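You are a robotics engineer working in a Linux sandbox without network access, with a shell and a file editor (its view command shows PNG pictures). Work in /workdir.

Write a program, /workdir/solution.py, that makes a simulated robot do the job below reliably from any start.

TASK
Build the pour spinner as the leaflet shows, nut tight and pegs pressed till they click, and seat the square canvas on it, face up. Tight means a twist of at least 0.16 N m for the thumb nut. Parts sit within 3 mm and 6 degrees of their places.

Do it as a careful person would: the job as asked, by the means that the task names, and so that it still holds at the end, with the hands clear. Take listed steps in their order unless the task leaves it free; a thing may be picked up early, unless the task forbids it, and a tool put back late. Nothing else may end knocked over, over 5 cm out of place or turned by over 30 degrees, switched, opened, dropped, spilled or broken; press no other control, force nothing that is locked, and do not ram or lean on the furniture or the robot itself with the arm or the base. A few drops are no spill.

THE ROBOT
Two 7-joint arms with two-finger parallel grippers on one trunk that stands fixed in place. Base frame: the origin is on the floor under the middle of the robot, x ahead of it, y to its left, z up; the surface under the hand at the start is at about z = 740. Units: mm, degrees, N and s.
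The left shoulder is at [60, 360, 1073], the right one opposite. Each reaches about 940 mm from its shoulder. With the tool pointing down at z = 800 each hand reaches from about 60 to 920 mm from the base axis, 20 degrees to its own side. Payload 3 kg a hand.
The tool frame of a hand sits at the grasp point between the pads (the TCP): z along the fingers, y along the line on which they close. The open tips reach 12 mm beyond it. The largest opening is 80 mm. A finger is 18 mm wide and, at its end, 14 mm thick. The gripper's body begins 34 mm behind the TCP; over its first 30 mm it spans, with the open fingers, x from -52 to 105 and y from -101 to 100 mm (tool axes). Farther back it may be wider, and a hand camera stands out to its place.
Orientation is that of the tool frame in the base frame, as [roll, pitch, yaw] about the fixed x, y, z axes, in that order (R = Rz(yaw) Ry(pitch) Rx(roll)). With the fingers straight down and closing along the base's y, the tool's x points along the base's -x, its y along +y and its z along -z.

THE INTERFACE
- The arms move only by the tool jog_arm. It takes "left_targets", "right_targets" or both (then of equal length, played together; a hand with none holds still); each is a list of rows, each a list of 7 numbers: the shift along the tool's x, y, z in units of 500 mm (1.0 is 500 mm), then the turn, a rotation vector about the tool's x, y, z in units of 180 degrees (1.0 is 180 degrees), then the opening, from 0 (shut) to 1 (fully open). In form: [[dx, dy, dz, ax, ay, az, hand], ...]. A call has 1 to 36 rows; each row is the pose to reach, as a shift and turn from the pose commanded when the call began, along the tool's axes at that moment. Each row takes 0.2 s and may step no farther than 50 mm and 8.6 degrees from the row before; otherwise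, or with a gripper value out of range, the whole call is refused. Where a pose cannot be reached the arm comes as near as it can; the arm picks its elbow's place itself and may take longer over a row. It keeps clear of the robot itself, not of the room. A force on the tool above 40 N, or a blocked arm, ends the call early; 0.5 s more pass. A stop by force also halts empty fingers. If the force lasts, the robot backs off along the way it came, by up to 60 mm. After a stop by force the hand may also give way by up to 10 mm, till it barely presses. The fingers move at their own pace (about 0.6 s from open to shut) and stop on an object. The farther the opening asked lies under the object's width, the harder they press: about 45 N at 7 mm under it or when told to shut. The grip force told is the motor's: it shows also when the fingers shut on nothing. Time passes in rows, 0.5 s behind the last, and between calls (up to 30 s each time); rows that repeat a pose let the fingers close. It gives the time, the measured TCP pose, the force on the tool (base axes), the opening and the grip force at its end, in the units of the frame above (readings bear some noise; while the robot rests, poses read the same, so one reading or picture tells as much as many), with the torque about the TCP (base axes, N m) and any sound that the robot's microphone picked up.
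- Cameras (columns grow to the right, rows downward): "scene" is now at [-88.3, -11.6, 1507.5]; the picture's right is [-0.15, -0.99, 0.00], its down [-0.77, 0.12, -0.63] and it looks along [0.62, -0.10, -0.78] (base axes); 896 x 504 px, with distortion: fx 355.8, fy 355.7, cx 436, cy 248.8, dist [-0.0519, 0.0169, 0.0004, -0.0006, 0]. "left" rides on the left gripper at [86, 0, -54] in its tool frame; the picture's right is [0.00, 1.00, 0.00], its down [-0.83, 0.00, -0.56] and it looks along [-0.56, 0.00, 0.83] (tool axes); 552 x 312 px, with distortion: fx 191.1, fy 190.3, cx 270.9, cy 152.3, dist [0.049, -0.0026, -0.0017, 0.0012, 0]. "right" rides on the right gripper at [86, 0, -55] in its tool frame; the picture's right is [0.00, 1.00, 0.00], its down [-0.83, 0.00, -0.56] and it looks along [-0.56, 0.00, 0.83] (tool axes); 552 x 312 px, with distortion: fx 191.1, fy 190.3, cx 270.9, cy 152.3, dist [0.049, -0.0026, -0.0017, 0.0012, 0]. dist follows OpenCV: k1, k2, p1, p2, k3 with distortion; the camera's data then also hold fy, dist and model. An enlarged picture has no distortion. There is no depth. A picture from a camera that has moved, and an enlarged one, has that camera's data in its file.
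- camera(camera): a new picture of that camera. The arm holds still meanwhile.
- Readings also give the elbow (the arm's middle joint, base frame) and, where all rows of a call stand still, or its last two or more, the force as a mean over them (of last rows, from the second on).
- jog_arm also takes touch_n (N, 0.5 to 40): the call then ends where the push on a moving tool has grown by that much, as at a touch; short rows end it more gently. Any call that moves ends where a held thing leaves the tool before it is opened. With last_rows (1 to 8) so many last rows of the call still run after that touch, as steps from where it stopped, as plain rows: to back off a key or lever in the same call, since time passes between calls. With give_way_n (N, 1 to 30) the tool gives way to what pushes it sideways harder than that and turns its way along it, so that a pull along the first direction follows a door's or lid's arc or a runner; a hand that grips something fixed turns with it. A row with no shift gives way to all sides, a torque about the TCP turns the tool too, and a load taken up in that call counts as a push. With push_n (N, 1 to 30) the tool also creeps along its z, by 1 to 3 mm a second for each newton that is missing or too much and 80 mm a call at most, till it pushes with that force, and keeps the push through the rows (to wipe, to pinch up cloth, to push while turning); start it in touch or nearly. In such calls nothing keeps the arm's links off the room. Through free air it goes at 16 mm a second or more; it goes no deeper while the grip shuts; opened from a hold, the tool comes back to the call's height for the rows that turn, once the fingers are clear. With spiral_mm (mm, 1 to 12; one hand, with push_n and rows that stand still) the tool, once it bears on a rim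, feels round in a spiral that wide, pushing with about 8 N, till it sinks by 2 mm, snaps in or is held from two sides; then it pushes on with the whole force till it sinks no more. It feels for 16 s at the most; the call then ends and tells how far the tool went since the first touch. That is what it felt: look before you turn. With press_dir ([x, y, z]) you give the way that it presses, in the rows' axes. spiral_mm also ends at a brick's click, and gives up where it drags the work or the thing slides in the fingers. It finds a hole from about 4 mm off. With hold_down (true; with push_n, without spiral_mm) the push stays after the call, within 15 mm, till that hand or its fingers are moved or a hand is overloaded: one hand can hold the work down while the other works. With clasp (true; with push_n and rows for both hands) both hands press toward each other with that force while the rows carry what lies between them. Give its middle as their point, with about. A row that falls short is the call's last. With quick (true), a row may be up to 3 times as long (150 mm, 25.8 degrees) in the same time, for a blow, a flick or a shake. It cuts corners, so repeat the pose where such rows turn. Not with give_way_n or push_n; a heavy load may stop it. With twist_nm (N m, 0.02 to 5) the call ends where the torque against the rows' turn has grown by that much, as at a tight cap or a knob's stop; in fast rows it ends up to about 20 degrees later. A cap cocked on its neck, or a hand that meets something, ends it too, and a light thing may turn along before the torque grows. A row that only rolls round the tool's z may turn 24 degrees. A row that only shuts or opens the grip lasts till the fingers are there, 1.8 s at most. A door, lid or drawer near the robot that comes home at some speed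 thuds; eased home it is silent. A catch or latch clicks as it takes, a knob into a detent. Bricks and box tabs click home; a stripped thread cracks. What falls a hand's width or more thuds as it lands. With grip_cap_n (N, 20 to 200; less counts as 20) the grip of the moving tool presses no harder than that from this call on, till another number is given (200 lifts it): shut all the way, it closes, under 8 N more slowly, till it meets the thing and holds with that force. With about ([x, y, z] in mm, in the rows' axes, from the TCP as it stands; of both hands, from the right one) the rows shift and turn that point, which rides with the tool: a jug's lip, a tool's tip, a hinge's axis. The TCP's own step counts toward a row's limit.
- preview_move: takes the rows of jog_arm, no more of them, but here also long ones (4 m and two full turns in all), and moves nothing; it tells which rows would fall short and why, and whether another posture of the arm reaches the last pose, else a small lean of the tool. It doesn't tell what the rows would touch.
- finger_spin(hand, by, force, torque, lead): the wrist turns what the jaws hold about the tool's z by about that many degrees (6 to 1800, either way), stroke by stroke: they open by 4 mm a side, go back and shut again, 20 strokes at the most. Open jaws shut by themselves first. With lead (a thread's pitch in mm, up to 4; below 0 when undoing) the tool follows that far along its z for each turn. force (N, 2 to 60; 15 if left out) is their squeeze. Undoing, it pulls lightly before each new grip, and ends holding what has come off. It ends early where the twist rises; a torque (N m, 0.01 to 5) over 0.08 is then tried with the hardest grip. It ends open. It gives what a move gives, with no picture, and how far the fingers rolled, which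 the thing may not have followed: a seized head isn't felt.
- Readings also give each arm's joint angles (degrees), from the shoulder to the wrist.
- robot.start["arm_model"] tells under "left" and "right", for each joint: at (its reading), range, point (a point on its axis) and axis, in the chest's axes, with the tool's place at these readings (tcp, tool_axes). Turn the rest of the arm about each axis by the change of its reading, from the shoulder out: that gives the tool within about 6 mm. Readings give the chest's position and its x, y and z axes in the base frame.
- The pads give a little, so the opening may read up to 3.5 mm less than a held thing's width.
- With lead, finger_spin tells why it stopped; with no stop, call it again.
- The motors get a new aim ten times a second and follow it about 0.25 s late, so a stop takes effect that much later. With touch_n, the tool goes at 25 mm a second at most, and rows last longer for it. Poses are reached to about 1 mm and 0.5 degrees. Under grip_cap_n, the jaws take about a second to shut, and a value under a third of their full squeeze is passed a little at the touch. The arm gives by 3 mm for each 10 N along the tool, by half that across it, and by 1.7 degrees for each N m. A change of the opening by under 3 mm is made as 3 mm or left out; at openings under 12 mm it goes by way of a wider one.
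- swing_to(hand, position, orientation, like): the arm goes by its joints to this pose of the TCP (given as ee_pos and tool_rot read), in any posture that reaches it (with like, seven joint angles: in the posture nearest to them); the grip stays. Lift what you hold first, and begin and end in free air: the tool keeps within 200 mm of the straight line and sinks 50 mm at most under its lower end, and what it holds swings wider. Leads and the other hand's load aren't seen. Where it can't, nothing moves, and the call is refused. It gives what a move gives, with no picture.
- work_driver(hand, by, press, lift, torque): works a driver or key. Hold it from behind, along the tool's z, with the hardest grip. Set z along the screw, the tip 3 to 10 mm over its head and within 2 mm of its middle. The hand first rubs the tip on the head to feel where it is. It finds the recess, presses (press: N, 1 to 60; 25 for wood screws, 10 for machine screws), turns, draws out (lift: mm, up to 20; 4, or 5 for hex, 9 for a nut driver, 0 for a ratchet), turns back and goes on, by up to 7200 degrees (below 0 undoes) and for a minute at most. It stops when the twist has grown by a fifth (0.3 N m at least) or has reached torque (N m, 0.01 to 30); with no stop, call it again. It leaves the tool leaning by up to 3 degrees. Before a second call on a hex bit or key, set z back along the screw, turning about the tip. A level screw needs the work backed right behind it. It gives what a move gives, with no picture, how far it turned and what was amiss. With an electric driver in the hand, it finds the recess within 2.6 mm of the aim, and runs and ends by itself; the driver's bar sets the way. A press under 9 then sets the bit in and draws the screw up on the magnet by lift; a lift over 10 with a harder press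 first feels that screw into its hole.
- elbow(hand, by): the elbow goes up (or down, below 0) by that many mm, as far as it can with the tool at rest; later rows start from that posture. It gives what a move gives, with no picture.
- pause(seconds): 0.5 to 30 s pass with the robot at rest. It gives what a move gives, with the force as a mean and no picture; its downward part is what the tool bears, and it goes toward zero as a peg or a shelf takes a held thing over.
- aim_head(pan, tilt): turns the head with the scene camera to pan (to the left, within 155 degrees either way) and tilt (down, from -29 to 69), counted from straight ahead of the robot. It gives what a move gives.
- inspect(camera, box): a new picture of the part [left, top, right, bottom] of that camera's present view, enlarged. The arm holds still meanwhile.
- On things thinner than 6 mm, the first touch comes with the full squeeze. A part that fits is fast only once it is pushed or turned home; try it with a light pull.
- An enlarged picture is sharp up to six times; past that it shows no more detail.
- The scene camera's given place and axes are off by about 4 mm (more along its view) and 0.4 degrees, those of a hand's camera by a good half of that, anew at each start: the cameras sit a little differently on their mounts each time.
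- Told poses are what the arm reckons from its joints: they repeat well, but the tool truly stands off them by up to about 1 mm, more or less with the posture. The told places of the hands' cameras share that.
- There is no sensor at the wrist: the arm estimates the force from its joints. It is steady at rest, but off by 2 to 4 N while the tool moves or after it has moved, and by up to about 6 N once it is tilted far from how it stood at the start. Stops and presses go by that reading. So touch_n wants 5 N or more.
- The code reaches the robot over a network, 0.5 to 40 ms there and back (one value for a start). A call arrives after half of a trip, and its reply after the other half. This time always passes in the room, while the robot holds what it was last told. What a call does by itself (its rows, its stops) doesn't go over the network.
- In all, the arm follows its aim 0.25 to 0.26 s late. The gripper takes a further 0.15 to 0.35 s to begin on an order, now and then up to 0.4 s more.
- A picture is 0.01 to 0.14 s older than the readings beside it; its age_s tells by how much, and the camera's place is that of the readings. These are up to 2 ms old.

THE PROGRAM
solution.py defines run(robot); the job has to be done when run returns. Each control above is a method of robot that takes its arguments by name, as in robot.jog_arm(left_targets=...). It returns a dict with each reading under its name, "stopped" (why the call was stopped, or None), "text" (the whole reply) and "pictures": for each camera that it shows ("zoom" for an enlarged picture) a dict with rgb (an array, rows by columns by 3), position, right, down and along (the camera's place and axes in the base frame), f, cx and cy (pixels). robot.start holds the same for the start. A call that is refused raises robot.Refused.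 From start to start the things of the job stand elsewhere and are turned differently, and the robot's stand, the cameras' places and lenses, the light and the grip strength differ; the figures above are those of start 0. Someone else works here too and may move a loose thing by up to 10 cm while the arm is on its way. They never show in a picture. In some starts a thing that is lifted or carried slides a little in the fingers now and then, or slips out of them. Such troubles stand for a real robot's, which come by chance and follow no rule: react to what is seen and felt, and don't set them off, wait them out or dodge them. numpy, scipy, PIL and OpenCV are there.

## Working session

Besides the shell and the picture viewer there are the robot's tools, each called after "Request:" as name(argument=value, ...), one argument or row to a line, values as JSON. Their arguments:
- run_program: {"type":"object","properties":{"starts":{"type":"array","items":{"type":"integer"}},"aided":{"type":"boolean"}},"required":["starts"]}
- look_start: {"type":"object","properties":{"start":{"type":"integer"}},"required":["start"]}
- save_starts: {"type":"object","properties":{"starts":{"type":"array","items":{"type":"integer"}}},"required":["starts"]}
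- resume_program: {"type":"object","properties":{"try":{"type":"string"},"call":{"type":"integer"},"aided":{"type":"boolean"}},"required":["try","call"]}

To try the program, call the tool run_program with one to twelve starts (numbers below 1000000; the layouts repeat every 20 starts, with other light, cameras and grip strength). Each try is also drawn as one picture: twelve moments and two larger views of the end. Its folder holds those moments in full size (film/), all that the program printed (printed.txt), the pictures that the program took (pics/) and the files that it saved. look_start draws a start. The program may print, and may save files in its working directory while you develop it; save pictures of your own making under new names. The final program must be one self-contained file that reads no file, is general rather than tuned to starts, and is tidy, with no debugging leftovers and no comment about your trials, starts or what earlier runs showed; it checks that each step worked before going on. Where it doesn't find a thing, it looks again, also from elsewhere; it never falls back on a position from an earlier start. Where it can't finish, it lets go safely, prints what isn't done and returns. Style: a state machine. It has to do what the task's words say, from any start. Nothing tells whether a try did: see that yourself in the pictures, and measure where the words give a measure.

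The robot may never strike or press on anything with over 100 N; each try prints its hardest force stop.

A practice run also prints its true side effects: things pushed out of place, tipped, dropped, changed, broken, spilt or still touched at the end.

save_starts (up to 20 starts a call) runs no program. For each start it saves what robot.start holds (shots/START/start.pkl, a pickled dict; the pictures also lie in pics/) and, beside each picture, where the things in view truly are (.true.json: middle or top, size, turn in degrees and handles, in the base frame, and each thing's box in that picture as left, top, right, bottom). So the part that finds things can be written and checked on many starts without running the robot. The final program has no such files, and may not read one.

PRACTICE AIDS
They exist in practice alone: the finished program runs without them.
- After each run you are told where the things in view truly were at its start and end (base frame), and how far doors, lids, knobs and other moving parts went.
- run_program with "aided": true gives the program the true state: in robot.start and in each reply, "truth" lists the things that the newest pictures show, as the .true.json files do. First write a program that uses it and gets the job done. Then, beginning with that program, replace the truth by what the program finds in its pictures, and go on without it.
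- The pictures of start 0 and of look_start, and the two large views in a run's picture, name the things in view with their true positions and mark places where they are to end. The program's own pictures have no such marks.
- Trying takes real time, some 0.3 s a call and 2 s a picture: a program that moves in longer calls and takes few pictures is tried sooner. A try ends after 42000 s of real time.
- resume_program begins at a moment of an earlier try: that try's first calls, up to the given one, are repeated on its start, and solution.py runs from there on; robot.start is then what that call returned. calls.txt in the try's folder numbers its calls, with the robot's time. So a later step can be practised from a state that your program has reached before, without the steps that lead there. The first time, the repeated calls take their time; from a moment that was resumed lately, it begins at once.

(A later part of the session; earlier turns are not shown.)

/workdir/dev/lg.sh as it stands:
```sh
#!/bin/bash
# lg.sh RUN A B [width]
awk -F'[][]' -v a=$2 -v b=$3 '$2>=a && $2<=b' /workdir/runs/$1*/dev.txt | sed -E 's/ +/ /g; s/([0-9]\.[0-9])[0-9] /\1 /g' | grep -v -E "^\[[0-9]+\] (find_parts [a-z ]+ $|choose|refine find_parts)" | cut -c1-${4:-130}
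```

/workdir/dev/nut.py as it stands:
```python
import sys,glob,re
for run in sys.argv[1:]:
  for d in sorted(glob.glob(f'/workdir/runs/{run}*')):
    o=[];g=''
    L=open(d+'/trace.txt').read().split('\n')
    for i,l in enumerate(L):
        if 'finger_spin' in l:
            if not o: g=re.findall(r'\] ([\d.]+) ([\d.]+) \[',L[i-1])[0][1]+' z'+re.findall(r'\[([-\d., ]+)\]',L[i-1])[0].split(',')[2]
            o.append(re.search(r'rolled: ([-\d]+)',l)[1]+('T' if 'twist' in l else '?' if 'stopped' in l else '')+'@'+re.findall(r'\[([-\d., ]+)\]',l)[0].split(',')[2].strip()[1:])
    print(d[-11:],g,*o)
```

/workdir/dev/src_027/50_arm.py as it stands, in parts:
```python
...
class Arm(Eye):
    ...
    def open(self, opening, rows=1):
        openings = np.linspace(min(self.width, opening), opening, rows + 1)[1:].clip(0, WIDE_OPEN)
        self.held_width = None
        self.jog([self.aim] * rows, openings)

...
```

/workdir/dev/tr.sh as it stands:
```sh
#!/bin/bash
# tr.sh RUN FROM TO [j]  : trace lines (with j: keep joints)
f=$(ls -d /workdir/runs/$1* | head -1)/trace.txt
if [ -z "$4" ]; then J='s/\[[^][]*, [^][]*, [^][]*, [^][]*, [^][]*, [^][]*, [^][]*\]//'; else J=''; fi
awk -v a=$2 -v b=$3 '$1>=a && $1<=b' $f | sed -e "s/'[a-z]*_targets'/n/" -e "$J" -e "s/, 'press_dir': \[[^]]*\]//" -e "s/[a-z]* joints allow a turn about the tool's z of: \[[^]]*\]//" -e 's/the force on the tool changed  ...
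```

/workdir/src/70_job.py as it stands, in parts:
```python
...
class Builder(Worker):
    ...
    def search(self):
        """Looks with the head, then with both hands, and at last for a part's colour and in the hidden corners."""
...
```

Request:
run_program(
  starts=[147,148,149,160,161,162,163,164,165,166,167,168],
  aided=true,
)

```text
start 147: the program ran to its end; ended at 786 s after 409 calls; force stops 0; side effects: none; picture: runs/028_start147/film.png
truly, at the start (base frame, mm): thrust ring middle [393.0, -126.0, 746.0], turned 87.0 degrees; slotted hub middle [426.0, 4.0, 754.0], turned 142.0 degrees; blue spinner arm middle [628.0, 9.0, 753.0], turned -4.0 degrees; orange spinner arm middle [684.0, 97.0, 753.0], turned 6.0 degrees; square canvas middle [625.0, -398.0, 783.0], turned -74.0 degrees; thumb nut middle [667.0, -254.0, 747.0], turned 140.0 degrees; canvas peg middle [452.0, -199.0, 752.0], turned 43.0 degrees; canvas peg middle [336.0, 41.0, 752.0], turned 83.0 degrees; canvas peg middle [530.0, -288.0, 752.0], turned 151.0 degrees; canvas peg middle [386.0, -210.0, 752.0], turned -160.0 degrees; long whisk middle [635.0, 183.0, 841.0], turned -90.0 degrees; spinner base middle [610.0, -140.0, 780.0], turned -90.0 degrees; battery cap middle [510.0, 185.0, 752.0], turned -90.0 degrees; whisk holder middle [635.0, 230.0, 814.0], turned -90.0 degrees; red-tipped battery middle [635.0, 235.0, 771.0], turned -90.0 degrees; spinner leaflet middle [877.0, -165.0, 873.0], turned -91.0 degrees
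truly, at the end (base frame, mm): thrust ring middle [610.0, -140.0, 770.0], turned 76.0 degrees; slotted hub middle [610.0, -139.0, 790.0], turned 135.0 degrees; blue spinner arm middle [610.0, -140.0, 805.0], turned -45.0 degrees; orange spinner arm middle [610.0, -140.0, 805.0], turned 45.0 degrees; square canvas middle [610.0, -140.0, 837.0], turned -90.0 degrees; thumb nut middle [610.0, -140.0, 817.0], turned -140.0 degrees; canvas peg middle [672.0, -202.0, 823.0], turned 150.0 degrees; canvas peg middle [673.0, -78.0, 823.0], turned 23.0 degrees; canvas peg middle [548.0, -201.0, 823.0], turned 34.0 degrees; canvas peg middle [549.0, -77.0, 823.0], turned 135.0 degrees; mixer arm middle [485.0, 584.0, 750.0], turned -90.0 degrees; mixer stand base middle [595.0, 425.0, 764.0], turned -90.0 degrees; green mixing beaker middle [510.0, 270.0, 779.0], turned -90.0 degrees; canvas rest middle [624.0, -399.0, 757.0], turned -75.0 degrees; red-tipped battery middle [635.0, 280.0, 771.0], turned -90.0 degrees
[36] grasp ring: the fingers did not close on the part
steps done 10 cpu 57

start 148: the program ran to its end; ended at 818 s after 405 calls; force stops 0; side effects: none; picture: runs/028_start148/film.png
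truly, at the start (base frame, mm): thrust ring middle [728.0, -16.0, 746.0], turned 30.0 degrees; slotted hub middle [368.0, -46.0, 754.0], turned -113.0 degrees; blue spinner arm middle [617.0, 84.0, 753.0], turned -4.0 degrees; orange spinner arm middle [421.0, 117.0, 753.0], turned 110.0 degrees; square canvas middle [602.0, -269.0, 783.0], turned -112.0 degrees; thumb nut middle [586.0, 219.0, 747.0], turned -123.0 degrees; canvas peg middle [435.0, -103.0, 752.0], turned -89.0 degrees; canvas peg middle [665.0, 139.0, 752.0], turned -74.0 degrees; canvas peg middle [708.0, -108.0, 752.0], turned -90.0 degrees; canvas peg middle [487.0, -81.0, 752.0], turned -35.0 degrees; long whisk middle [635.0, 283.0, 841.0], turned -90.0 degrees; canvas rest middle [602.0, -269.0, 757.0], turned -112.0 degrees; red-tipped battery middle [635.0, 335.0, 771.0], turned -90.0 degrees; whisk holder middle [635.0, 330.0, 814.0], turned -90.0 degrees; battery cap middle [510.0, 285.0, 752.0], turned -90.0 degrees; red-tipped battery middle [635.0, 380.0, 771.0], turned -90.0 degrees
truly, at the end (base frame, mm): thrust ring middle [610.0, -40.0, 770.0], turned 90.0 degrees; slotted hub middle [610.0, -39.0, 790.0], turned -135.0 degrees; blue spinner arm middle [610.0, -40.0, 805.0], turned 135.0 degrees; orange spinner arm middle [610.0, -39.0, 805.0], turned 45.0 degrees; square canvas middle [610.0, -39.0, 837.0], turned -90.0 degrees; thumb nut middle [610.0, -40.0, 817.0], turned -93.0 degrees; canvas peg middle [548.0, 22.0, 823.0], turned 10.0 degrees; canvas peg middle [672.0, -101.0, 823.0], turned 156.0 degrees; canvas peg middle [548.0, -101.0, 823.0], turned 54.0 degrees; canvas peg middle [672.0, 23.0, 823.0], turned -127.0 degrees; green mixing beaker middle [510.0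, 370.0, 779.0], turned -90.0 degrees; mixer stand base middle [595.0, 524.0, 764.0], turned -90.0 degrees; mixer arm middle [485.0, 684.0, 750.0], turned -90.0 degrees; long whisk middle [635.0, 283.0, 841.0], turned -90.0 degrees; battery cap middle [510.0, 285.0, 752.0], turned -90.0 degrees; red-tipped battery middle [635.0, 380.0, 771.0], turned -90.0 degrees
steps done 10 cpu 52

start 149: the program ran to its end; ended at 833 s after 420 calls; force stops 0; side effects: none; picture: runs/028_start149/film.png
truly, at the start (base frame, mm): thrust ring middle [485.0, -205.0, 746.0], turned -84.0 degrees; slotted hub middle [486.0, 1.0, 754.0], turned -72.0 degrees; blue spinner arm middle [570.0, 98.0, 753.0], turned 3.0 degrees; orange spinner arm middle [629.0, 197.0, 753.0], turned -1.0 degrees; square canvas middle [624.0, -311.0, 783.0], turned -70.0 degrees; thumb nut middle [406.0, 107.0, 747.0], turned -178.0 degrees; canvas peg middle [364.0, 52.0, 752.0], turned -39.0 degrees; canvas peg middle [382.0, 162.0, 752.0], turned 150.0 degrees; canvas peg middle [549.0, -160.0, 752.0], turned -76.0 degrees; canvas peg middle [488.0, -93.0, 752.0], turned -72.0 degrees; long whisk middle [635.0, 283.0, 841.0], turned -90.0 degrees; canvas rest middle [624.0, -311.0, 757.0], turned -70.0 degrees; battery cap middle [510.0, 285.0, 752.0], turned -90.0 degrees; red-tipped battery middle [635.0, 335.0, 771.0], turned -90.0 degrees; whisk holder middle [635.0, 330.0, 814.0], turned -90.0 degrees; green mixing beaker middle [510.0, 370.0, 779.0], turned -90.0 degrees
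truly, at the end (base frame, mm): thrust ring middle [611.0, -40.0, 770.0], turned -25.0 degrees; slotted hub middle [610.0, -40.0, 790.0], turned -45.0 degrees; blue spinner arm middle [610.0, -40.0, 805.0], turned 135.0 degrees; orange spinner arm middle [610.0, -40.0, 805.0], turned -135.0 degrees; square canvas middle [610.0, -41.0, 837.0], turned -89.0 degrees; thumb nut middle [610.0, -40.0, 817.0], turned -119.0 degrees; canvas peg middle [548.0, 21.0, 823.0], turned -40.0 degrees; canvas peg middle [548.0, -103.0, 823.0], turned 60.0 degrees; canvas peg middle [672.0, 22.0, 823.0], turned -171.0 degrees; canvas peg middle [673.0, -102.0, 823.0], turned 101.0 degrees; green mixing beaker middle [510.0, 370.0, 779.0], turned -90.0 degrees; mixer stand base middle [595.0, 524.0, 764.0], turned -90.0 degrees; mixer arm middle [485.0, 684.0, 750.0], turned -90.0 degrees; long whisk middle [635.0, 283.0, 841.0], turned -90.0 degrees; battery cap middle [510.0, 285.0, 752.0], turned -90.0 degrees; red-tipped battery middle [635.0, 380.0, 771.0], turned -90.0 degrees
steps done 10 cpu 69

start 160: the program ran to its end; ended at 860 s after 444 calls; force stops 0; side effects: none; picture: runs/028_start160/film.png
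truly, at the start (base frame, mm): thrust ring middle [392.0, 100.0, 746.0], turned 77.0 degrees; slotted hub middle [373.0, -226.0, 754.0], turned 141.0 degrees; blue spinner arm middle [567.0, 65.0, 753.0], turned -1.0 degrees; orange spinner arm middle [630.0, 115.0, 753.0], turned 3.0 degrees; square canvas middle [630.0, -332.0, 783.0], turned -93.0 degrees; thumb nut middle [488.0, -221.0, 747.0], turned -94.0 degrees; canvas peg middle [662.0, 168.0, 752.0], turned 112.0 degrees; canvas peg middle [356.0, -45.0, 752.0], turned 66.0 degrees; canvas peg middle [722.0, -133.0, 752.0], turned -120.0 degrees; canvas peg middle [461.0, -343.0, 752.0], turned 35.0 degrees; long whisk middle [635.0, 233.0, 841.0], turned -90.0 degrees; battery cap middle [510.0, 235.0, 752.0], turned -90.0 degrees; red-tipped battery middle [635.0, 285.0, 771.0], turned -90.0 degrees; whisk holder middle [635.0, 280.0, 814.0], turned -90.0 degrees; green mixing beaker middle [510.0, 320.0, 779.0], turned -90.0 degrees; red-tipped battery middle [635.0, 330.0, 771.0], turned -90.0 degrees
truly, at the end (base frame, mm): thrust ring middle [610.0, -90.0, 770.0], turned 116.0 degrees; slotted hub middle [609.0, -90.0, 790.0], turned 135.0 degrees; blue spinner arm middle [610.0, -91.0, 805.0], turned 135.0 degrees; orange spinner arm middle [609.0, -91.0, 805.0], turned -135.0 degrees; square canvas middle [610.0, -90.0, 837.0], turned -91.0 degrees; thumb nut middle [610.0, -90.0, 817.0], turned 41.0 degrees; canvas peg middle [672.0, -29.0, 823.0], turned 45.0 degrees; canvas peg middle [671.0, -153.0, 823.0], turned -159.0 degrees; canvas peg middle [548.0, -28.0, 823.0], turned 54.0 degrees; canvas peg middle [547.0, -152.0, 823.0], turned 38.0 degrees; mixer arm middle [485.0, 634.0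, 750.0], turned -90.0 degrees; green mixing beaker middle [510.0, 320.0, 779.0], turned -90.0 degrees; mixer stand base middle [595.0, 474.0, 764.0], turned -90.0 degrees; long whisk middle [635.0, 233.0, 841.0], turned -90.0 degrees; red-tipped battery middle [635.0, 330.0, 771.0], turned -90.0 degrees; battery cap middle [510.0, 235.0, 752.0], turned -90.0 degrees
[54] grasp hub: the part slipped out of the fingers
[129] grasp orange arm: the part slipped out of the fingers
[263] offer peg: the part slipped out of the fingers
steps done 10 cpu 65

start 161: the program ran to its end; ended at 734 s after 371 calls; force stops 0; side effects: none; picture: runs/028_start161/film.png
truly, at the start (base frame, mm): thrust ring middle [426.0, -182.0, 746.0], turned -27.0 degrees; slotted hub middle [499.0, -421.0, 754.0], turned -130.0 degrees; blue spinner arm middle [608.0, 3.0, 753.0], turned 3.0 degrees; orange spinner arm middle [568.0, 78.0, 753.0], turned 4.0 degrees; square canvas middle [647.0, -412.0, 783.0], turned -89.0 degrees; thumb nut middle [393.0, -326.0, 747.0], turned 157.0 degrees; canvas peg middle [444.0, -33.0, 752.0], turned 119.0 degrees; canvas peg middle [350.0, 16.0, 752.0], turned 69.0 degrees; canvas peg middle [617.0, -282.0, 752.0], turned 164.0 degrees; canvas peg middle [495.0, -263.0, 752.0], turned -26.0 degrees; long whisk middle [635.0, 183.0, 841.0], turned -90.0 degrees; battery cap middle [510.0, 185.0, 752.0], turned -90.0 degrees; canvas rest middle [647.0, -412.0, 757.0], turned -89.0 degrees; green mixing beaker middle [510.0, 270.0, 779.0], turned -90.0 degrees; whisk holder middle [635.0, 230.0, 814.0], turned -90.0 degrees; red-tipped battery middle [635.0, 235.0, 771.0], turned -90.0 degrees
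truly, at the end (base frame, mm): thrust ring middle [610.0, -140.0, 770.0], turned 18.0 degrees; slotted hub middle [610.0, -139.0, 790.0], turned -45.0 degrees; blue spinner arm middle [610.0, -139.0, 805.0], turned -45.0 degrees; orange spinner arm middle [610.0, -139.0, 805.0], turned -135.0 degrees; square canvas middle [610.0, -140.0, 837.0], turned -90.0 degrees; thumb nut middle [610.0, -140.0, 817.0], turned -111.0 degrees; canvas peg middle [548.0, -77.0, 823.0], turned 147.0 degrees; canvas peg middle [548.0, -201.0, 823.0], turned 50.0 degrees; canvas peg middle [672.0, -77.0, 823.0], turned -105.0 degrees; mixer arm middle [485.0, 584.0, 750.0], turned -90.0 degrees; mixer stand base middle [595.0, 425.0, 764.0], turned -90.0 degrees; green mixing beaker middle [510.0, 270.0, 779.0], turned -90.0 degrees; canvas rest middle [647.0, -412.0, 757.0], turned -89.0 degrees; red-tipped battery middle [635.0, 280.0, 771.0], turned -90.0 degrees
steps done 10 cpu 52

start 162: the program ran to its end; ended at 746 s after 391 calls; force stops 0; side effects: none; picture: runs/028_start162/film.png
truly, at the start (base frame, mm): thrust ring middle [456.0, 34.0, 746.0], turned 75.0 degrees; slotted hub middle [367.0, -168.0, 754.0], turned -87.0 degrees; blue spinner arm middle [606.0, 94.0, 753.0], turned 3.0 degrees; orange spinner arm middle [719.0, 148.0, 753.0], turned 0.0 degrees; square canvas middle [592.0, -260.0, 783.0], turned -87.0 degrees; thumb nut middle [587.0, 217.0, 747.0], turned 114.0 degrees; canvas peg middle [437.0, 129.0, 752.0], turned 66.0 degrees; canvas peg middle [495.0, 174.0, 752.0], turned 74.0 degrees; canvas peg middle [401.0, 26.0, 752.0], turned -34.0 degrees; canvas peg middle [501.0, -120.0, 752.0], turned 132.0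 degrees; long whisk middle [635.0, 283.0, 841.0], turned -90.0 degrees; battery cap middle [510.0, 285.0, 752.0], turned -90.0 degrees; canvas rest middle [592.0, -260.0, 757.0], turned -87.0 degrees; green mixing beaker middle [510.0, 370.0, 779.0], turned -90.0 degrees; red-tipped battery middle [635.0, 335.0, 771.0], turned -90.0 degrees; whisk holder middle [635.0, 330.0, 814.0], turned -90.0 degrees
truly, at the end (base frame, mm): thrust ring middle [610.0, -40.0, 770.0], turned 123.0 degrees; slotted hub middle [609.0, -41.0, 790.0], turned -135.0 degrees; blue spinner arm middle [610.0, -41.0, 805.0], turned 135.0 degrees; orange spinner arm middle [609.0, -41.0, 805.0], turned -135.0 degrees; square canvas middle [610.0, -42.0, 837.0], turned -90.0 degrees; thumb nut middle [610.0, -40.0, 817.0], turned 176.0 degrees; canvas peg middle [672.0, -103.0, 823.0], turned 121.0 degrees; canvas peg middle [671.0, 21.0, 822.0], turned 60.0 degrees; canvas peg middle [548.0, -103.0, 823.0], turned -130.0 degrees; canvas peg middle [548.0, 21.0, 823.0], turned 123.0 degrees; green mixing beaker middle [510.0, 370.0, 779.0], turned -90.0 degrees; mixer stand base middle [595.0, 524.0, 764.0], turned -90.0 degrees; mixer arm middle [485.0, 684.0, 750.0], turned -90.0 degrees; long whisk middle [635.0, 283.0, 841.0], turned -90.0 degrees; battery cap middle [510.0, 285.0, 752.0], turned -90.0 degrees; red-tipped battery middle [635.0, 380.0, 771.0], turned -90.0 degrees
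steps done 10 cpu 51

start 163: the program ran to its end; ended at 789 s after 410 calls; force stops 0; side effects: none; picture: runs/028_start163/film.png
truly, at the start (base frame, mm): thrust ring middle [725.0, -84.0, 746.0], turned -39.0 degrees; slotted hub middle [412.0, -371.0, 754.0], turned 147.0 degrees; blue spinner arm middle [597.0, -10.0, 753.0], turned 11.0 degrees; orange spinner arm middle [701.0, 78.0, 753.0], turned -165.0 degrees; square canvas middle [606.0, -396.0, 783.0], turned -69.0 degrees; thumb nut middle [448.0, -39.0, 747.0], turned -128.0 degrees; canvas peg middle [527.0, 83.0, 752.0], turned 8.0 degrees; canvas peg middle [432.0, 81.0, 752.0], turned -125.0 degrees; canvas peg middle [484.0, -135.0, 752.0], turned 180.0 degrees; canvas peg middle [498.0, -201.0, 752.0], turned -71.0 degrees; long whisk middle [635.0, 183.0, 841.0], turned -90.0 degrees; canvas rest middle [606.0, -396.0, 757.0], turned -69.0 degrees; spinner base middle [610.0, -140.0, 780.0], turned -90.0 degrees; red-tipped battery middle [635.0, 235.0, 771.0], turned -90.0 degrees; whisk holder middle [635.0, 230.0, 814.0], turned -90.0 degrees; red-tipped battery middle [635.0, 280.0, 771.0], turned -90.0 degrees
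truly, at the end (base frame, mm): thrust ring middle [610.0, -140.0, 770.0], turned 7.0 degrees; slotted hub middle [610.0, -139.0, 790.0], turned -135.0 degrees; blue spinner arm middle [610.0, -139.0, 805.0], turned -45.0 degrees; orange spinner arm middle [610.0, -139.0, 805.0], turned -135.0 degrees; square canvas middle [610.0, -140.0, 837.0], turned -90.0 degrees; thumb nut middle [610.0, -140.0, 817.0], turned -23.0 degrees; canvas peg middle [548.0, -201.0, 823.0], turned -121.0 degrees; canvas peg middle [672.0, -202.0, 823.0], turned -178.0 degrees; canvas peg middle [672.0, -77.0, 822.0], turned -127.0 degrees; canvas peg middle [548.0, -77.0, 823.0], turned 21.0 degrees; mixer arm middle [485.0, 584.0, 750.0], turned -90.0 degrees; mixer stand base middle [595.0, 424.0, 764.0], turned -90.0 degrees; green mixing beaker middle [510.0, 270.0, 779.0], turned -90.0 degrees; canvas rest middle [606.0, -396.0, 757.0], turned -69.0 degrees; red-tipped battery middle [635.0, 280.0, 771.0], turned -90.0 degrees
[77] set_down peg: the part slipped out of the fingers
[320] grasp peg: the part slipped out of the fingers
steps done 10 cpu 59

start 164: the program ran to its end; ended at 951 s after 492 calls; force stops 0; side effects: none; picture: runs/028_start164/film.png
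truly, at the start (base frame, mm): thrust ring middle [442.0, 115.0, 746.0], turned 33.0 degrees; slotted hub middle [359.0, -206.0, 754.0], turned -105.0 degrees; blue spinner arm middle [632.0, 27.0, 753.0], turned -5.0 degrees; orange spinner arm middle [622.0, 101.0, 753.0], turned -2.0 degrees; square canvas middle [686.0, -299.0, 783.0], turned -95.0 degrees; thumb nut middle [716.0, 155.0, 747.0], turned 29.0 degrees; canvas peg middle [539.0, -130.0, 752.0], turned -29.0 degrees; canvas peg middle [413.0, -64.0, 752.0], turned -69.0 degrees; canvas peg middle [555.0, -220.0, 752.0], turned 72.0 degrees; canvas peg middle [521.0, -50.0, 752.0], turned -16.0 degrees; long whisk middle [685.0, 233.0, 841.0], turned -90.0 degrees; battery cap middle [560.0, 235.0, 752.0], turned -90.0 degrees; spinner base middle [660.0, -90.0, 780.0], turned -90.0 degrees; green mixing beaker middle [560.0, 320.0, 779.0], turned -90.0 degrees; whisk holder middle [685.0, 280.0, 814.0], turned -90.0 degrees; red-tipped battery middle [685.0, 285.0, 771.0], turned -90.0 degrees
truly, at the end (base frame, mm): thrust ring middle [660.0, -90.0, 770.0], turned 65.0 degrees; slotted hub middle [659.0, -89.0, 790.0], turned -134.0 degrees; blue spinner arm middle [660.0, -90.0, 805.0], turned 135.0 degrees; orange spinner arm middle [660.0, -90.0, 805.0], turned 46.0 degrees; square canvas middle [660.0, -90.0, 837.0], turned -90.0 degrees; thumb nut middle [660.0, -90.0, 817.0], turned 91.0 degrees; canvas peg middle [721.0, -27.0, 823.0], turned -135.0 degrees; canvas peg middle [598.0, -28.0, 823.0], turned 11.0 degrees; canvas peg middle [722.0, -151.0, 823.0], turned 65.0 degrees; canvas peg middle [599.0, -152.0, 823.0], turned -136.0 degrees; mixer arm middle [535.0, 634.0, 750.0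], turned -90.0 degrees; green mixing beaker middle [560.0, 320.0, 779.0], turned -90.0 degrees; mixer stand base middle [645.0, 474.0, 764.0], turned -90.0 degrees; battery cap middle [560.0, 235.0, 752.0], turned -90.0 degrees
[210] set_down peg: the part slipped out of the fingers
steps done 10 cpu 131

start 165: the program ran to its end; ended at 710 s after 357 calls; force stops 0; side effects: none; picture: runs/028_start165/film.png
truly, at the start (base frame, mm): thrust ring middle [513.0, 107.0, 746.0], turned -169.0 degrees; slotted hub middle [436.0, -265.0, 754.0], turned -165.0 degrees; blue spinner arm middle [686.0, 3.0, 753.0], turned -3.0 degrees; orange spinner arm middle [740.0, 90.0, 753.0], turned 2.0 degrees; square canvas middle [712.0, -378.0, 783.0], turned -120.0 degrees; thumb nut middle [594.0, 78.0, 747.0], turned 9.0 degrees; canvas peg middle [498.0, -124.0, 752.0], turned 50.0 degrees; canvas peg middle [522.0, -208.0, 752.0], turned 88.0 degrees; canvas peg middle [490.0, -54.0, 752.0], turned 15.0 degrees; canvas peg middle [551.0, -81.0, 752.0], turned -4.0 degrees; canvas rest middle [712.0, -378.0, 757.0], turned -120.0 degrees; long whisk middle [735.0, 183.0, 841.0], turned -90.0 degrees; battery cap middle [610.0, 185.0, 752.0], turned -90.0 degrees; green mixing beaker middle [610.0, 270.0, 779.0], turned -90.0 degrees; red-tipped battery middle [735.0, 235.0, 771.0], turned -90.0 degrees; whisk holder middle [735.0, 230.0, 814.0], turned -90.0 degrees
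truly, at the end (base frame, mm): thrust ring middle [710.0, -139.0, 770.0], turned -124.0 degrees; slotted hub middle [710.0, -139.0, 790.0], turned 135.0 degrees; blue spinner arm middle [710.0, -140.0, 805.0], turned 135.0 degrees; orange spinner arm middle [710.0, -140.0, 805.0], turned -135.0 degrees; square canvas middle [710.0, -139.0, 837.0], turned -90.0 degrees; thumb nut middle [710.0, -140.0, 817.0], turned 98.0 degrees; canvas peg middle [648.0, -78.0, 823.0], turned 131.0 degrees; canvas peg middle [772.0, -78.0, 823.0], turned 52.0 degrees; canvas peg middle [648.0, -202.0, 823.0], turned 50.0 degrees; canvas peg middle [773.0, -202.0, 823.0], turned 136.0 degrees; mixer arm middle [585.0, 584.0, 750.0], turned -90.0 degrees; green mixing beaker middle [610.0, 270.0, 779.0], turned -90.0 degrees; mixer stand base middle [695.0, 424.0, 764.0], turned -90.0 degrees
steps done 10 cpu 52

start 166: the program ran to its end; ended at 798 s after 403 calls; force stops 1, the hardest at 40 N; side effects: none; picture: runs/028_start166/film.png
truly, at the start (base frame, mm): thrust ring middle [491.0, 193.0, 746.0], turned 173.0 degrees; slotted hub middle [478.0, -109.0, 754.0], turned 28.0 degrees; blue spinner arm middle [621.0, 106.0, 753.0], turned 6.0 degrees; orange spinner arm middle [344.0, -21.0, 753.0], turned 64.0 degrees; square canvas middle [590.0, -284.0, 783.0], turned -89.0 degrees; thumb nut middle [737.0, -23.0, 747.0], turned 27.0 degrees; canvas peg middle [448.0, 104.0, 752.0], turned 17.0 degrees; canvas peg middle [605.0, 180.0, 752.0], turned -99.0 degrees; canvas peg middle [602.0, 57.0, 752.0], turned 180.0 degrees; canvas peg middle [453.0, -312.0, 752.0], turned 132.0 degrees; long whisk middle [635.0, 283.0, 841.0],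 turned -90.0 degrees; red-tipped battery middle [635.0, 335.0, 771.0], turned -90.0 degrees; whisk holder middle [635.0, 330.0, 814.0], turned -90.0 degrees; battery cap middle [510.0, 285.0, 752.0], turned -90.0 degrees; green mixing beaker middle [510.0, 370.0, 779.0], turned -90.0 degrees; red-tipped battery middle [635.0, 380.0, 771.0], turned -90.0 degrees
truly, at the end (base frame, mm): thrust ring middle [611.0, -40.0, 770.0], turned -174.0 degrees; slotted hub middle [610.0, -40.0, 790.0], turned -46.0 degrees; blue spinner arm middle [610.0, -41.0, 805.0], turned -46.0 degrees; orange spinner arm middle [610.0, -41.0, 805.0], turned 44.0 degrees; square canvas middle [610.0, -41.0, 837.0], turned -91.0 degrees; thumb nut middle [610.0, -41.0, 817.0], turned 148.0 degrees; canvas peg middle [673.0, 21.0, 823.0], turned 51.0 degrees; canvas peg middle [548.0, -102.0, 823.0], turned 45.0 degrees; canvas peg middle [550.0, 23.0, 823.0], turned 103.0 degrees; canvas peg middle [671.0, -104.0, 823.0], turned 123.0 degrees; green mixing beaker middle [510.0, 370.0, 779.0], turned -90.0 degrees; mixer stand base middle [595.0, 524.0, 764.0], turned -90.0 degrees; mixer arm middle [485.0, 684.0, 750.0], turned -90.0 degrees; long whisk middle [635.0, 283.0, 841.0], turned -90.0 degrees; battery cap middle [510.0, 285.0, 752.0], turned -90.0 degrees; red-tipped battery middle [635.0, 380.0, 771.0], turned -90.0 degrees
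steps done 10 cpu 56

start 167: the program ran to its end; ended at 882 s after 416 calls; force stops 0; side effects: none; picture: runs/028_start167/film.png
truly, at the start (base frame, mm): thrust ring middle [393.0, -126.0, 746.0], turned 87.0 degrees; slotted hub middle [426.0, 4.0, 754.0], turned 142.0 degrees; blue spinner arm middle [628.0, 9.0, 753.0], turned -4.0 degrees; orange spinner arm middle [684.0, 97.0, 753.0], turned 6.0 degrees; square canvas middle [625.0, -398.0, 783.0], turned -74.0 degrees; thumb nut middle [667.0, -254.0, 747.0], turned 140.0 degrees; canvas peg middle [452.0, -199.0, 752.0], turned 43.0 degrees; canvas peg middle [336.0, 41.0, 752.0], turned 83.0 degrees; canvas peg middle [530.0, -288.0, 752.0], turned 151.0 degrees; canvas peg middle [386.0, -210.0, 752.0], turned -160.0 degrees; long whisk middle [635.0, 183.0, 841.0], turned -90.0 degrees; battery cap middle [510.0, 185.0, 752.0], turned -90.0 degrees; green mixing beaker middle [510.0, 270.0, 779.0], turned -90.0 degrees; whisk holder middle [635.0, 230.0, 814.0], turned -90.0 degrees; red-tipped battery middle [635.0, 235.0, 771.0], turned -90.0 degrees; spinner base middle [610.0, -140.0, 780.0], turned -90.0 degrees
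truly, at the end (base frame, mm): thrust ring middle [610.0, -140.0, 770.0], turned 131.0 degrees; slotted hub middle [610.0, -140.0, 790.0], turned 135.0 degrees; blue spinner arm middle [610.0, -141.0, 805.0], turned -45.0 degrees; orange spinner arm middle [610.0, -140.0, 805.0], turned 45.0 degrees; square canvas middle [610.0, -140.0, 837.0], turned -90.0 degrees; canvas peg middle [673.0, -203.0, 823.0], turned 149.0 degrees; canvas peg middle [672.0, -78.0, 824.0], turned 53.0 degrees; canvas peg middle [548.0, -202.0, 823.0], turned 53.0 degrees; canvas peg middle [549.0, -79.0, 823.0], turned 131.0 degrees; mixer arm middle [485.0, 584.0, 750.0], turned -90.0 degrees; mixer stand base middle [595.0, 425.0, 764.0], turned -90.0 degrees; green mixing beaker middle [510.0, 270.0, 779.0], turned -90.0 degrees; canvas rest middle [624.0, -398.0, 757.0], turned -74.0 degrees; red-tipped battery middle [635.0, 280.0, 771.0], turned -90.0 degrees
steps done 10 cpu 57

start 168: the program ran to its end; ended at 796 s after 404 calls; force stops 0; side effects: none; picture: runs/028_start168/film.png
truly, at the start (base frame, mm): thrust ring middle [728.0, -16.0, 746.0], turned 30.0 degrees; slotted hub middle [368.0, -46.0, 754.0], turned -113.0 degrees; blue spinner arm middle [617.0, 84.0, 753.0], turned -4.0 degrees; orange spinner arm middle [421.0, 117.0, 753.0], turned 110.0 degrees; square canvas middle [602.0, -269.0, 783.0], turned -112.0 degrees; thumb nut middle [586.0, 219.0, 747.0], turned -123.0 degrees; canvas peg middle [435.0, -103.0, 752.0], turned -89.0 degrees; canvas peg middle [665.0, 139.0, 752.0], turned -74.0 degrees; canvas peg middle [708.0, -108.0, 752.0], turned -90.0 degrees; canvas peg middle [487.0, -81.0, 752.0], turned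 -35.0 degrees; long whisk middle [635.0, 283.0, 841.0], turned -90.0 degrees; whisk holder middle [635.0, 330.0, 814.0], turned -90.0 degrees; red-tipped battery middle [635.0, 335.0, 771.0], turned -90.0 degrees; battery cap middle [510.0, 285.0, 752.0], turned -90.0 degrees; red-tipped battery middle [635.0, 380.0, 771.0], turned -90.0 degrees; green mixing beaker middle [510.0, 370.0, 779.0], turned -90.0 degrees
truly, at the end (base frame, mm): thrust ring middle [610.0, -40.0, 770.0], turned 93.0 degrees; slotted hub middle [610.0, -40.0, 790.0], turned -134.0 degrees; blue spinner arm middle [610.0, -41.0, 805.0], turned 136.0 degrees; orange spinner arm middle [610.0, -41.0, 805.0], turned 46.0 degrees; square canvas middle [611.0, -40.0, 837.0], turned -89.0 degrees; thumb nut middle [610.0, -40.0, 817.0], turned -57.0 degrees; canvas peg middle [547.0, 20.0, 823.0], turned 12.0 degrees; canvas peg middle [673.0, -102.0, 823.0], turned 123.0 degrees; canvas peg middle [548.0, -103.0, 823.0], turned 43.0 degrees; canvas peg middle [671.0, 22.0, 823.0], turned -129.0 degrees; green mixing beaker middle [510.0, 370.0, 779.0], turned -90.0 degrees; mixer stand base middle [595.0, 524.0, 764.0], turned -90.0 degrees; mixer arm middle [485.0, 684.0, 750.0], turned -90.0 degrees; long whisk middle [635.0, 283.0, 841.0], turned -90.0 degrees; battery cap middle [510.0, 285.0, 752.0], turned -90.0 degrees; red-tipped battery middle [635.0, 380.0, 771.0], turned -90.0 degrees
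steps done 10 cpu 55
```

```bash
cd /workdir; n=$(grep -m1 "passed its limit" runs/028_start166/trace.txt | cut -d' ' -f1); echo $n; W=190 sh dev/tr.sh 028_start166 $((n-16)) $((n+4)); sh dev/lg.sh 028_start166 $((n-45)) $((n+40)) 130 | grep "==\|check\|TROUBLE"
```

```text
69
53 87.8 jog r {n: 12} [474.7,-110.8,810.7] [-179.7,-0.1,-61.3] [-0.1,-1.6,2.1] 60.8 0.1 
54 88.8 pause r {seconds: 0.5} [474.9,-111.0,810.9] [-179.7,-0.2,-61.4] [0.1,-1.8,1.9] 60.8 0.1 
55 None inspect r {camera: right,box: [158,100,387,229]} 
56 90.4 jog r {n: 3} [477.7,-109.3,787.4] [179.9,0.1,-61.4] [-0.5,-1.5,1.9] 60.8 0.1 
57 92.5 jog r {n: 8,touch_n: 8} [477.7,-109.2,755.6] [179.8,0.1,-61.4] [0.2,-2.0,0.2] 60.8 0.1 
58 94.2 jog r {n: 1} [477.7,-109.3,755.7] [179.9,0.1,-61.4] [0.2,-2.0,0.2] 49.5 28.4 
59 95.3 jog r {n: 3} [477.8,-109.6,810.5] [179.8,0.1,-61.5] [1.3,-0.4,1.2] 49.5 27.6 
60 98.2 jog r {n: 12} [609.5,-39.7,858.4] [-179.7,-0.1,-134.9] [-0.3,-0.5,1.4] 49.5 28.4 
61 99.3 pause r {seconds: 0.5} [609.5,-39.8,858.5] [-179.8,-0.1,-134.8] [-0.4,-0.5,1.3] 49.5 27.8 
62 None inspect r {camera: right,box: [111,128,436,312]} 
63 100.9 jog r {n: 2} [610.2,-40.4,844.2] [179.9,0.1,-134.8] [0.8,-1.7,1.0] 49.5 27.4 
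64 103.2 jog r {n: 9} [610.0,-40.5,838.2] [179.9,0.1,-134.8] [1.1,-3.2,0.5] 49.5 27.4 
65 107.5 jog r {n: 19,touch_n: 6} [610.4,-40.2,798.6] [179.9,0.1,-134.8] [0.2,-0.5,-1.3] 49.0 26.6 | stopped in row 19 (right hand): TOUCH
66 115.2 jog r {n: 36} [610.1,-39.0,798.5] [-180.0,0.1,-134.9] [2.5,-1.4,3.9] 49.0 26.5 
67 115.9 jog r {n: 1} [609.8,-39.4,798.6] [179.9,0.1,-134.8] [2.5,-0.6,0.8] 49.0 26.4 
68 117.1 jog r {n: 4,touch_n: 6} [610.1,-39.0,798.6] [179.9,0.1,-134.8] [1.6,-0.5,-0.2] 49.0 26.7 | stopped in row 3 (right hand): TOUCH
69 122.2 jog r {n: 36} [610.5,-39.9,797.9] [179.9,0.0,-134.8] [1.1,-2.3,-0.9] 49.6 26.7 | stops so far: 1,the hardest at 40 N | stopped in row 23 (right hand): the force on the tool passed i
70 122.9 jog r {n: 1} [610.5,-39.9,798.4] [-180.0,0.0,-134.8] [0.5,-2.3,-0.7] 49.6 27.9 | stops so far: 1,the hardest at 40 N
71 124.2 jog r {n: 4,touch_n: 6} [611.1,-39.7,790.9] [-180.0,0.0,-134.8] [1.9,-1.8,0.6] 49.6 27.8 | stops so far: 1,the hardest at 40 N
72 125.3 jog r {n: 1} [611.1,-39.7,791.0] [-180.0,0.0,-134.8] [1.2,-1.4,1.2] 60.6 0.0 | stops so far: 1,the hardest at 40 N
73 126.9 jog r {n: 5} [610.8,-39.8,876.9] [179.9,0.0,-134.8] [-0.1,-1.2,-0.4] 60.6 0.2 | stops so far: 1,the hardest at 40 N
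[30] == next_step 
[30] == approach ring [488.5 192.7 740.65] rv[-0. -0. 0.]
[33] == grasp ring [490.8 193.0 740.69] rv[-0. 0. 0.]
[37] == offer ring 
[40] == insert ring 
[48] == let_go ring 
[51] == check ring 
[52] refine_any check ring s=0.9 [609.1 -40.9 765. ] rv[ 0. 0.1 14.9]
[52] == next_step ring 
[52] == approach hub [ 475.4 -110.8 740.64] rv[ 0. -0. 28.6]
[55] == grasp hub [ 477.9 -109.3 740.54] rv[ 0. 0. 28.4]
[59] == offer hub 
[62] == insert hub 
[71] == let_go hub 
[74] == check hub 
[75] refine_any check hub s=0.8 [610.1 -40.8 776.44] rv[ -0.1 0.1 -44.7]
[75] == next_step hub 
[75] == approach nut [735.5 -23.6 740.65] rv[-0. -0. 0.]
[78] == grasp nut [736.8 -23.1 740.63] rv[-0. 0. -0.]
[82] == set_down nut 
[87] == next_step nut 
[87] == approach peg [585.4 56.2 752.65] rv[-0. 90. 0.]
[90] == grasp peg [587.8 56.7 752.67] rv[ 0. 90. -0.]
[94] == set_down peg 
[99] == next_step peg 
[99] == approach blue arm [618.1 105.3 740.65] rv[ 0. -0. 6.]
[102] == grasp blue arm [620.0 105.4 740.57] rv[0. 0. 5.8]
[106] == offer blue arm 
```

```bash
cd /workdir && cat dev/pp.py; python3 dev/pp.py 028_start167 028_start166; python3 dev/nut.py 028
```

```text
# pp.py RUN... : peg press table
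import sys,glob,re,pickle,numpy as np
for run in sys.argv[1:]:
  for d in sorted(glob.glob(f'/workdir/runs/{run}*')):
    L=open(d+'/dev.txt').read().split('\n'); T={int(l.split()[0]):l for l in open(d+'/trace.txt')}
    out=[]
    for i,l in enumerate(L):
        m=re.match(r'\[(\d+)\] == press_home',l)
        if not m: continue
        n=int(m[1]); e=next((int(re.match(r'\[(\d+)',x)[1]) for x in L[i+1:] if '==' in x),n)
        lo=re.search(r"lower_to ([\d.]+) off",L[i-1]); h0=float(lo[1]) if lo else 68
        pin=(["s=0"]+[x for x in L[:i] if "measure_pin" in x])[-1]; ps=re.search(r's=([\d.]+)',pin)[1]
        def g(k):
            a=re.findall(r'\[([-\d., ]+)\]',T[k]); return [np.array(eval(x)) for x in a[:3]]
        z0=g(n)[0][2]; sn=[k for k in range(n,e+1) if 'snap' in T[k]]
        p=g(n)[0]
        if sn: k=sn[0]; out.append(f'{h0:.0f}>S{g(k-1)[2][2]:.0f}/{g(k)[2][2]:.0f}N@{h0+g(k)[0][2]-z0:.1f}')
        else:
            k=max(range(n,e+1),key=lambda k:g(k)[2][2]); out.append(f'{h0:.0f}>x#{n}:{g(k)[2][2]:.0f}N@{h0+g(k)[0][2]-z0:.1f}(pin{ps})')
    print(d.split('/')[-1],' '.join(out))
028_start167 70>S19/18N@61.2 68>x#255:27N@61.1(pin0.91) 67>S12/13N@60.7 73>S14/14N@62.2 69>S17/18N@59.9
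028_start166 70>S13/14N@62.0 71>S15/13N@60.3 70>S15/14N@61.7 69>S16/16N@60.5
28_start147 40.0 z 832.1 1150@27.8 999T@24.9
28_start148 44.2 z 832.0 1130@28.8 1071T@25.6
28_start149 24.6 z 832.8 1130@28.5 1030T@24.9
28_start160 40.5 z 830.6 1140@26.7 1015T@23.6
28_start161 43.4 z 831.6 1150@26.5 999T@23.6
28_start162 26.4 z 832.0 1130@28.3 1130@26.1 2T@26.1
28_start163 26.9 z 832.3 1150@28.8 998T@26.7
28_start164 37.3 z 833.6 1140@31.5 1014T@28.4
28_start165 27.9 z 832.3 1140@29.9 989T@28.1
28_start166 28.3 z 831.9 1130@28.7 1030T@25.2
28_start167 28.9 z 830.9 1150@27.3 1150@24.1 753@24.8 17T@23.9
28_start168 36.7 z 831.6 1130@27.6 1103T@24.7
```

```bash
cd /workdir && grep finger_spin runs/028_start167/trace.txt | sed -E 's/\[[^][]*, [^][]*, [^][]*, [^][]*, [^][]*, [^][]*, [^][]*\]//' | cut -c1-420; sh dev/lg.sh 028_start167 245 300 130 | grep "==\|check\|TROUBLE\|lower"; W=150 sh dev/tr.sh 028_start167 255 268
cat > dev/rb.py <<'EOF'
# rb.py RUN..: insert heights (rubs) for ring, hub, arms, nut
import sys,glob,re,collections
T=collections.defaultdict(list); N=collections.Counter()
for run in sys.argv[1:]:
  for d in sorted(glob.glob(f'/workdir/runs/{run}*')):
    kind=None
    for l in open(d+'/dev.txt'):
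        if '==' in l:
            if kind and kind!='peg':
                N[kind]+=1
                if len(H)>1: T[kind].append(d[-3:].strip('t')+':'+'>'.join(H))
            m=re.search(r'== insert ([a-z ]+)',l); kind=m and m[1].strip(); H=[]
        elif m:=re.search(r'lower_to ([\d.]+)',l): H.append(f'{float(m[1]):.0f}')
for k in N: print(k,N[k],len(T[k]),' '.join(T[k]))
EOF
python3 dev/rb.py 021 025 026 027 028; grep -n "SPINDLE_\|^SEATS" src/25_kit.py
```

```text
162 330.5 finger_spin r {'hand': 'right', 'by': 1800, 'lead': 1.25, 'force': 15, 'torque': 0.27} [609.9, -140.8, 827.3] [-179.4, -0.6, 64.6] [0.6, 0.3, 0.3] 45.2 0.1  fingers rolled: 1150.0 | strokes: 7
166 406.1 finger_spin r {'hand': 'right', 'by': 1800, 'lead': 1.25, 'force': 15, 'torque': 0.27} [609.5, -141.2, 824.1] [-179.8, -0.1, 64.6] [1.1, 1.2, -0.2] 44.5 0.1  fingers rolled: 1150.0 | strokes: 7
170 490.1 finger_spin r {'hand': 'right', 'by': 1800, 'lead': 1.25, 'force': 15, 'torque': 0.27} [609.5, -140.5, 824.8] [-180.0, -0.2, -40.4] [0.6, 1.0, 0.0] 45.2 0.1  fingers rolled: 753.0 | strokes: 8
173 506.2 finger_spin r {'hand': 'right', 'by': 1800, 'lead': 1.25, 'force': 15, 'torque': 0.24} [609.4, -140.6, 823.9] [-180.0, -0.2, -63.0] [1.0, 0.7, 0.6] 45.5 0.2  fingers rolled: 17.0 | strokes: 2 | stopped: the twist at the wrist rose to the torque asked for
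[249] == insert peg 
[255] lower_to 68.1 off [-0.2 -0.52]
[255] == press_home peg 
[263] == let_go peg 
[266] == check peg 
[267] refine_any check peg s=0.6 [548.1 -78.7 808.53] rv[ 0.4 0.5 -43. ]
[267] == refasten peg 
[273] lower_to 67.4 off [0.0 0.18]
[273] == press_home peg 
[282] == let_go peg 
[285] == check peg 
[286] refine_any check peg s=0.9 [543.9 -83.7 808.89] rv[ 2.8 -0.9 138.5]
[286] == next_step peg 
[286] == approach peg [416.5 -55.5 752.05] rv[ 83.4 59.2 -83.1]
[289] == grasp peg [414.5 -54.4 752.17] rv[ 83.4 59.2 -83.1]
[293] == set_down peg 
[298] == next_step peg 
[298] == approach peg [458.5 11.0 740.07] rv[ -0. -0. -99.8]
255 633.5 jog r {n: 5,touch_n: 6} [548.4,-78.8,822.5] [-179.7,0.3,-44.8] [-0.7,2.4,4.6] 23.0 29.3 
256 634.4 jog r {n: 2} [548.0,-78.0,821.2] [-179.7,-2.2,-45.1] [-0.7,2.4,7.1] 23.0 29.1 
257 635.5 jog r {n: 3} [548.7,-77.5,819.5] [-179.7,-2.2,-45.2] [-0.1,1.3,10.4] 23.0 29.4 
258 636.6 jog r {n: 3} [548.5,-77.5,819.0] [-179.6,-2.3,-45.2] [-0.4,2.3,12.2] 23.0 29.0 
259 637.7 jog r {n: 3} [549.2,-77.0,817.9] [-179.5,-2.3,-45.2] [-1.2,2.7,16.7] 23.0 28.6 
260 638.8 jog r {n: 3} [549.6,-76.6,817.5] [-179.3,-2.4,-45.2] [-0.6,2.5,19.4] 23.0 29.8 
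261 639.9 jog r {n: 3} [549.6,-76.2,816.0] [-179.3,-2.4,-45.2] [-1.5,1.9,20.4] 23.0 28.9 
262 641.0 jog r {n: 3} [550.0,-75.8,815.5] [-179.2,-2.6,-45.2] [-3.2,3.0,26.7] 23.0 29.0 
263 642.8 jog r {n: 6} [548.3,-79.4,820.9] [-180.0,-0.1,-45.0] [-0.6,0.3,0.5] 23.0 29.2 
264 643.9 jog r {n: 1} [548.2,-79.4,820.9] [-180.0,-0.1,-45.0] [-1.1,0.4,-0.2] 35.1 0.1 
265 645.0 jog r {n: 3} [548.6,-79.7,874.7] [-180.0,-0.1,-45.1] [-0.1,1.0,0.2] 35.1 0.1 
266 646.0 pause r {seconds: 0.5} [548.5,-79.2,874.9] [-180.0,-0.2,-45.0] [0.7,1.5,-0.2] 35.1 0.0 
267 None inspect r {camera: right,box: [206,127,337,201]} 
268 648.6 jog r {n: 3} [548.5,-79.2,865.4] [-180.0,-0.1,-45.0] [0.6,0.5,0.1] 13.1 0.0 
ring 60 8 48:68>36 125:69>36 142:68>36 147:69>36 163:68>37 164:69>37 165:68>37 166:59>34
hub 60 2 48:64>36 166:43>43>35
blue arm 60 3 88:68>52 140:68>51 148:56>55>53
orange arm 60 35 22:59>52 28:67>65>60>52 43:59>52 46:67>64>60>52 48:58>51 60:59>52 100:60>52 101:59>52 103:59>52 87:59>52 88:60>52 89:70>62>54 102:60>52 104:60>52 105:66>52 107:59>52 109:59>52 122:58>51 123:65>59>52 124:67>64>61>53 126:60>52 128:60>52 140:55>50 141:67>64>59>51 142:59>52 143:59>52 147:60>52 148:68>61>52 149:61>52 160:60>52 161:60>52 163:69>65>62>53 165:64>58>51 166:59>52 168:60>52
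nut 60 1 129:80>77
3:DISC_RIM, SPINDLE_FOOT, SPINDLE_SHOULDER, SPINDLE_TOP = 12.0, 24.0, 68.4, 81.0
12:SEATS = {"ring": 24.0, "hub": 36.0, "blue arm": 52.0, "orange arm": 52.0, "nut": 70.0, "peg": 68.0, "canvas": 88.0}
18:    radii, heights = np.linspace(70, 6, 5), np.linspace(DISC_RIM, SPINDLE_FOOT, 5)
22:    shape.round((6, 6), (SPINDLE_FOOT, SPINDLE_SHOULDER), edges="top side")
23:    shape.round((4, 4), (SPINDLE_SHOULDER, 79.2), edges="top side")
24:    return shape.round((4, 3), (79.2, SPINDLE_TOP), edges="top")
```

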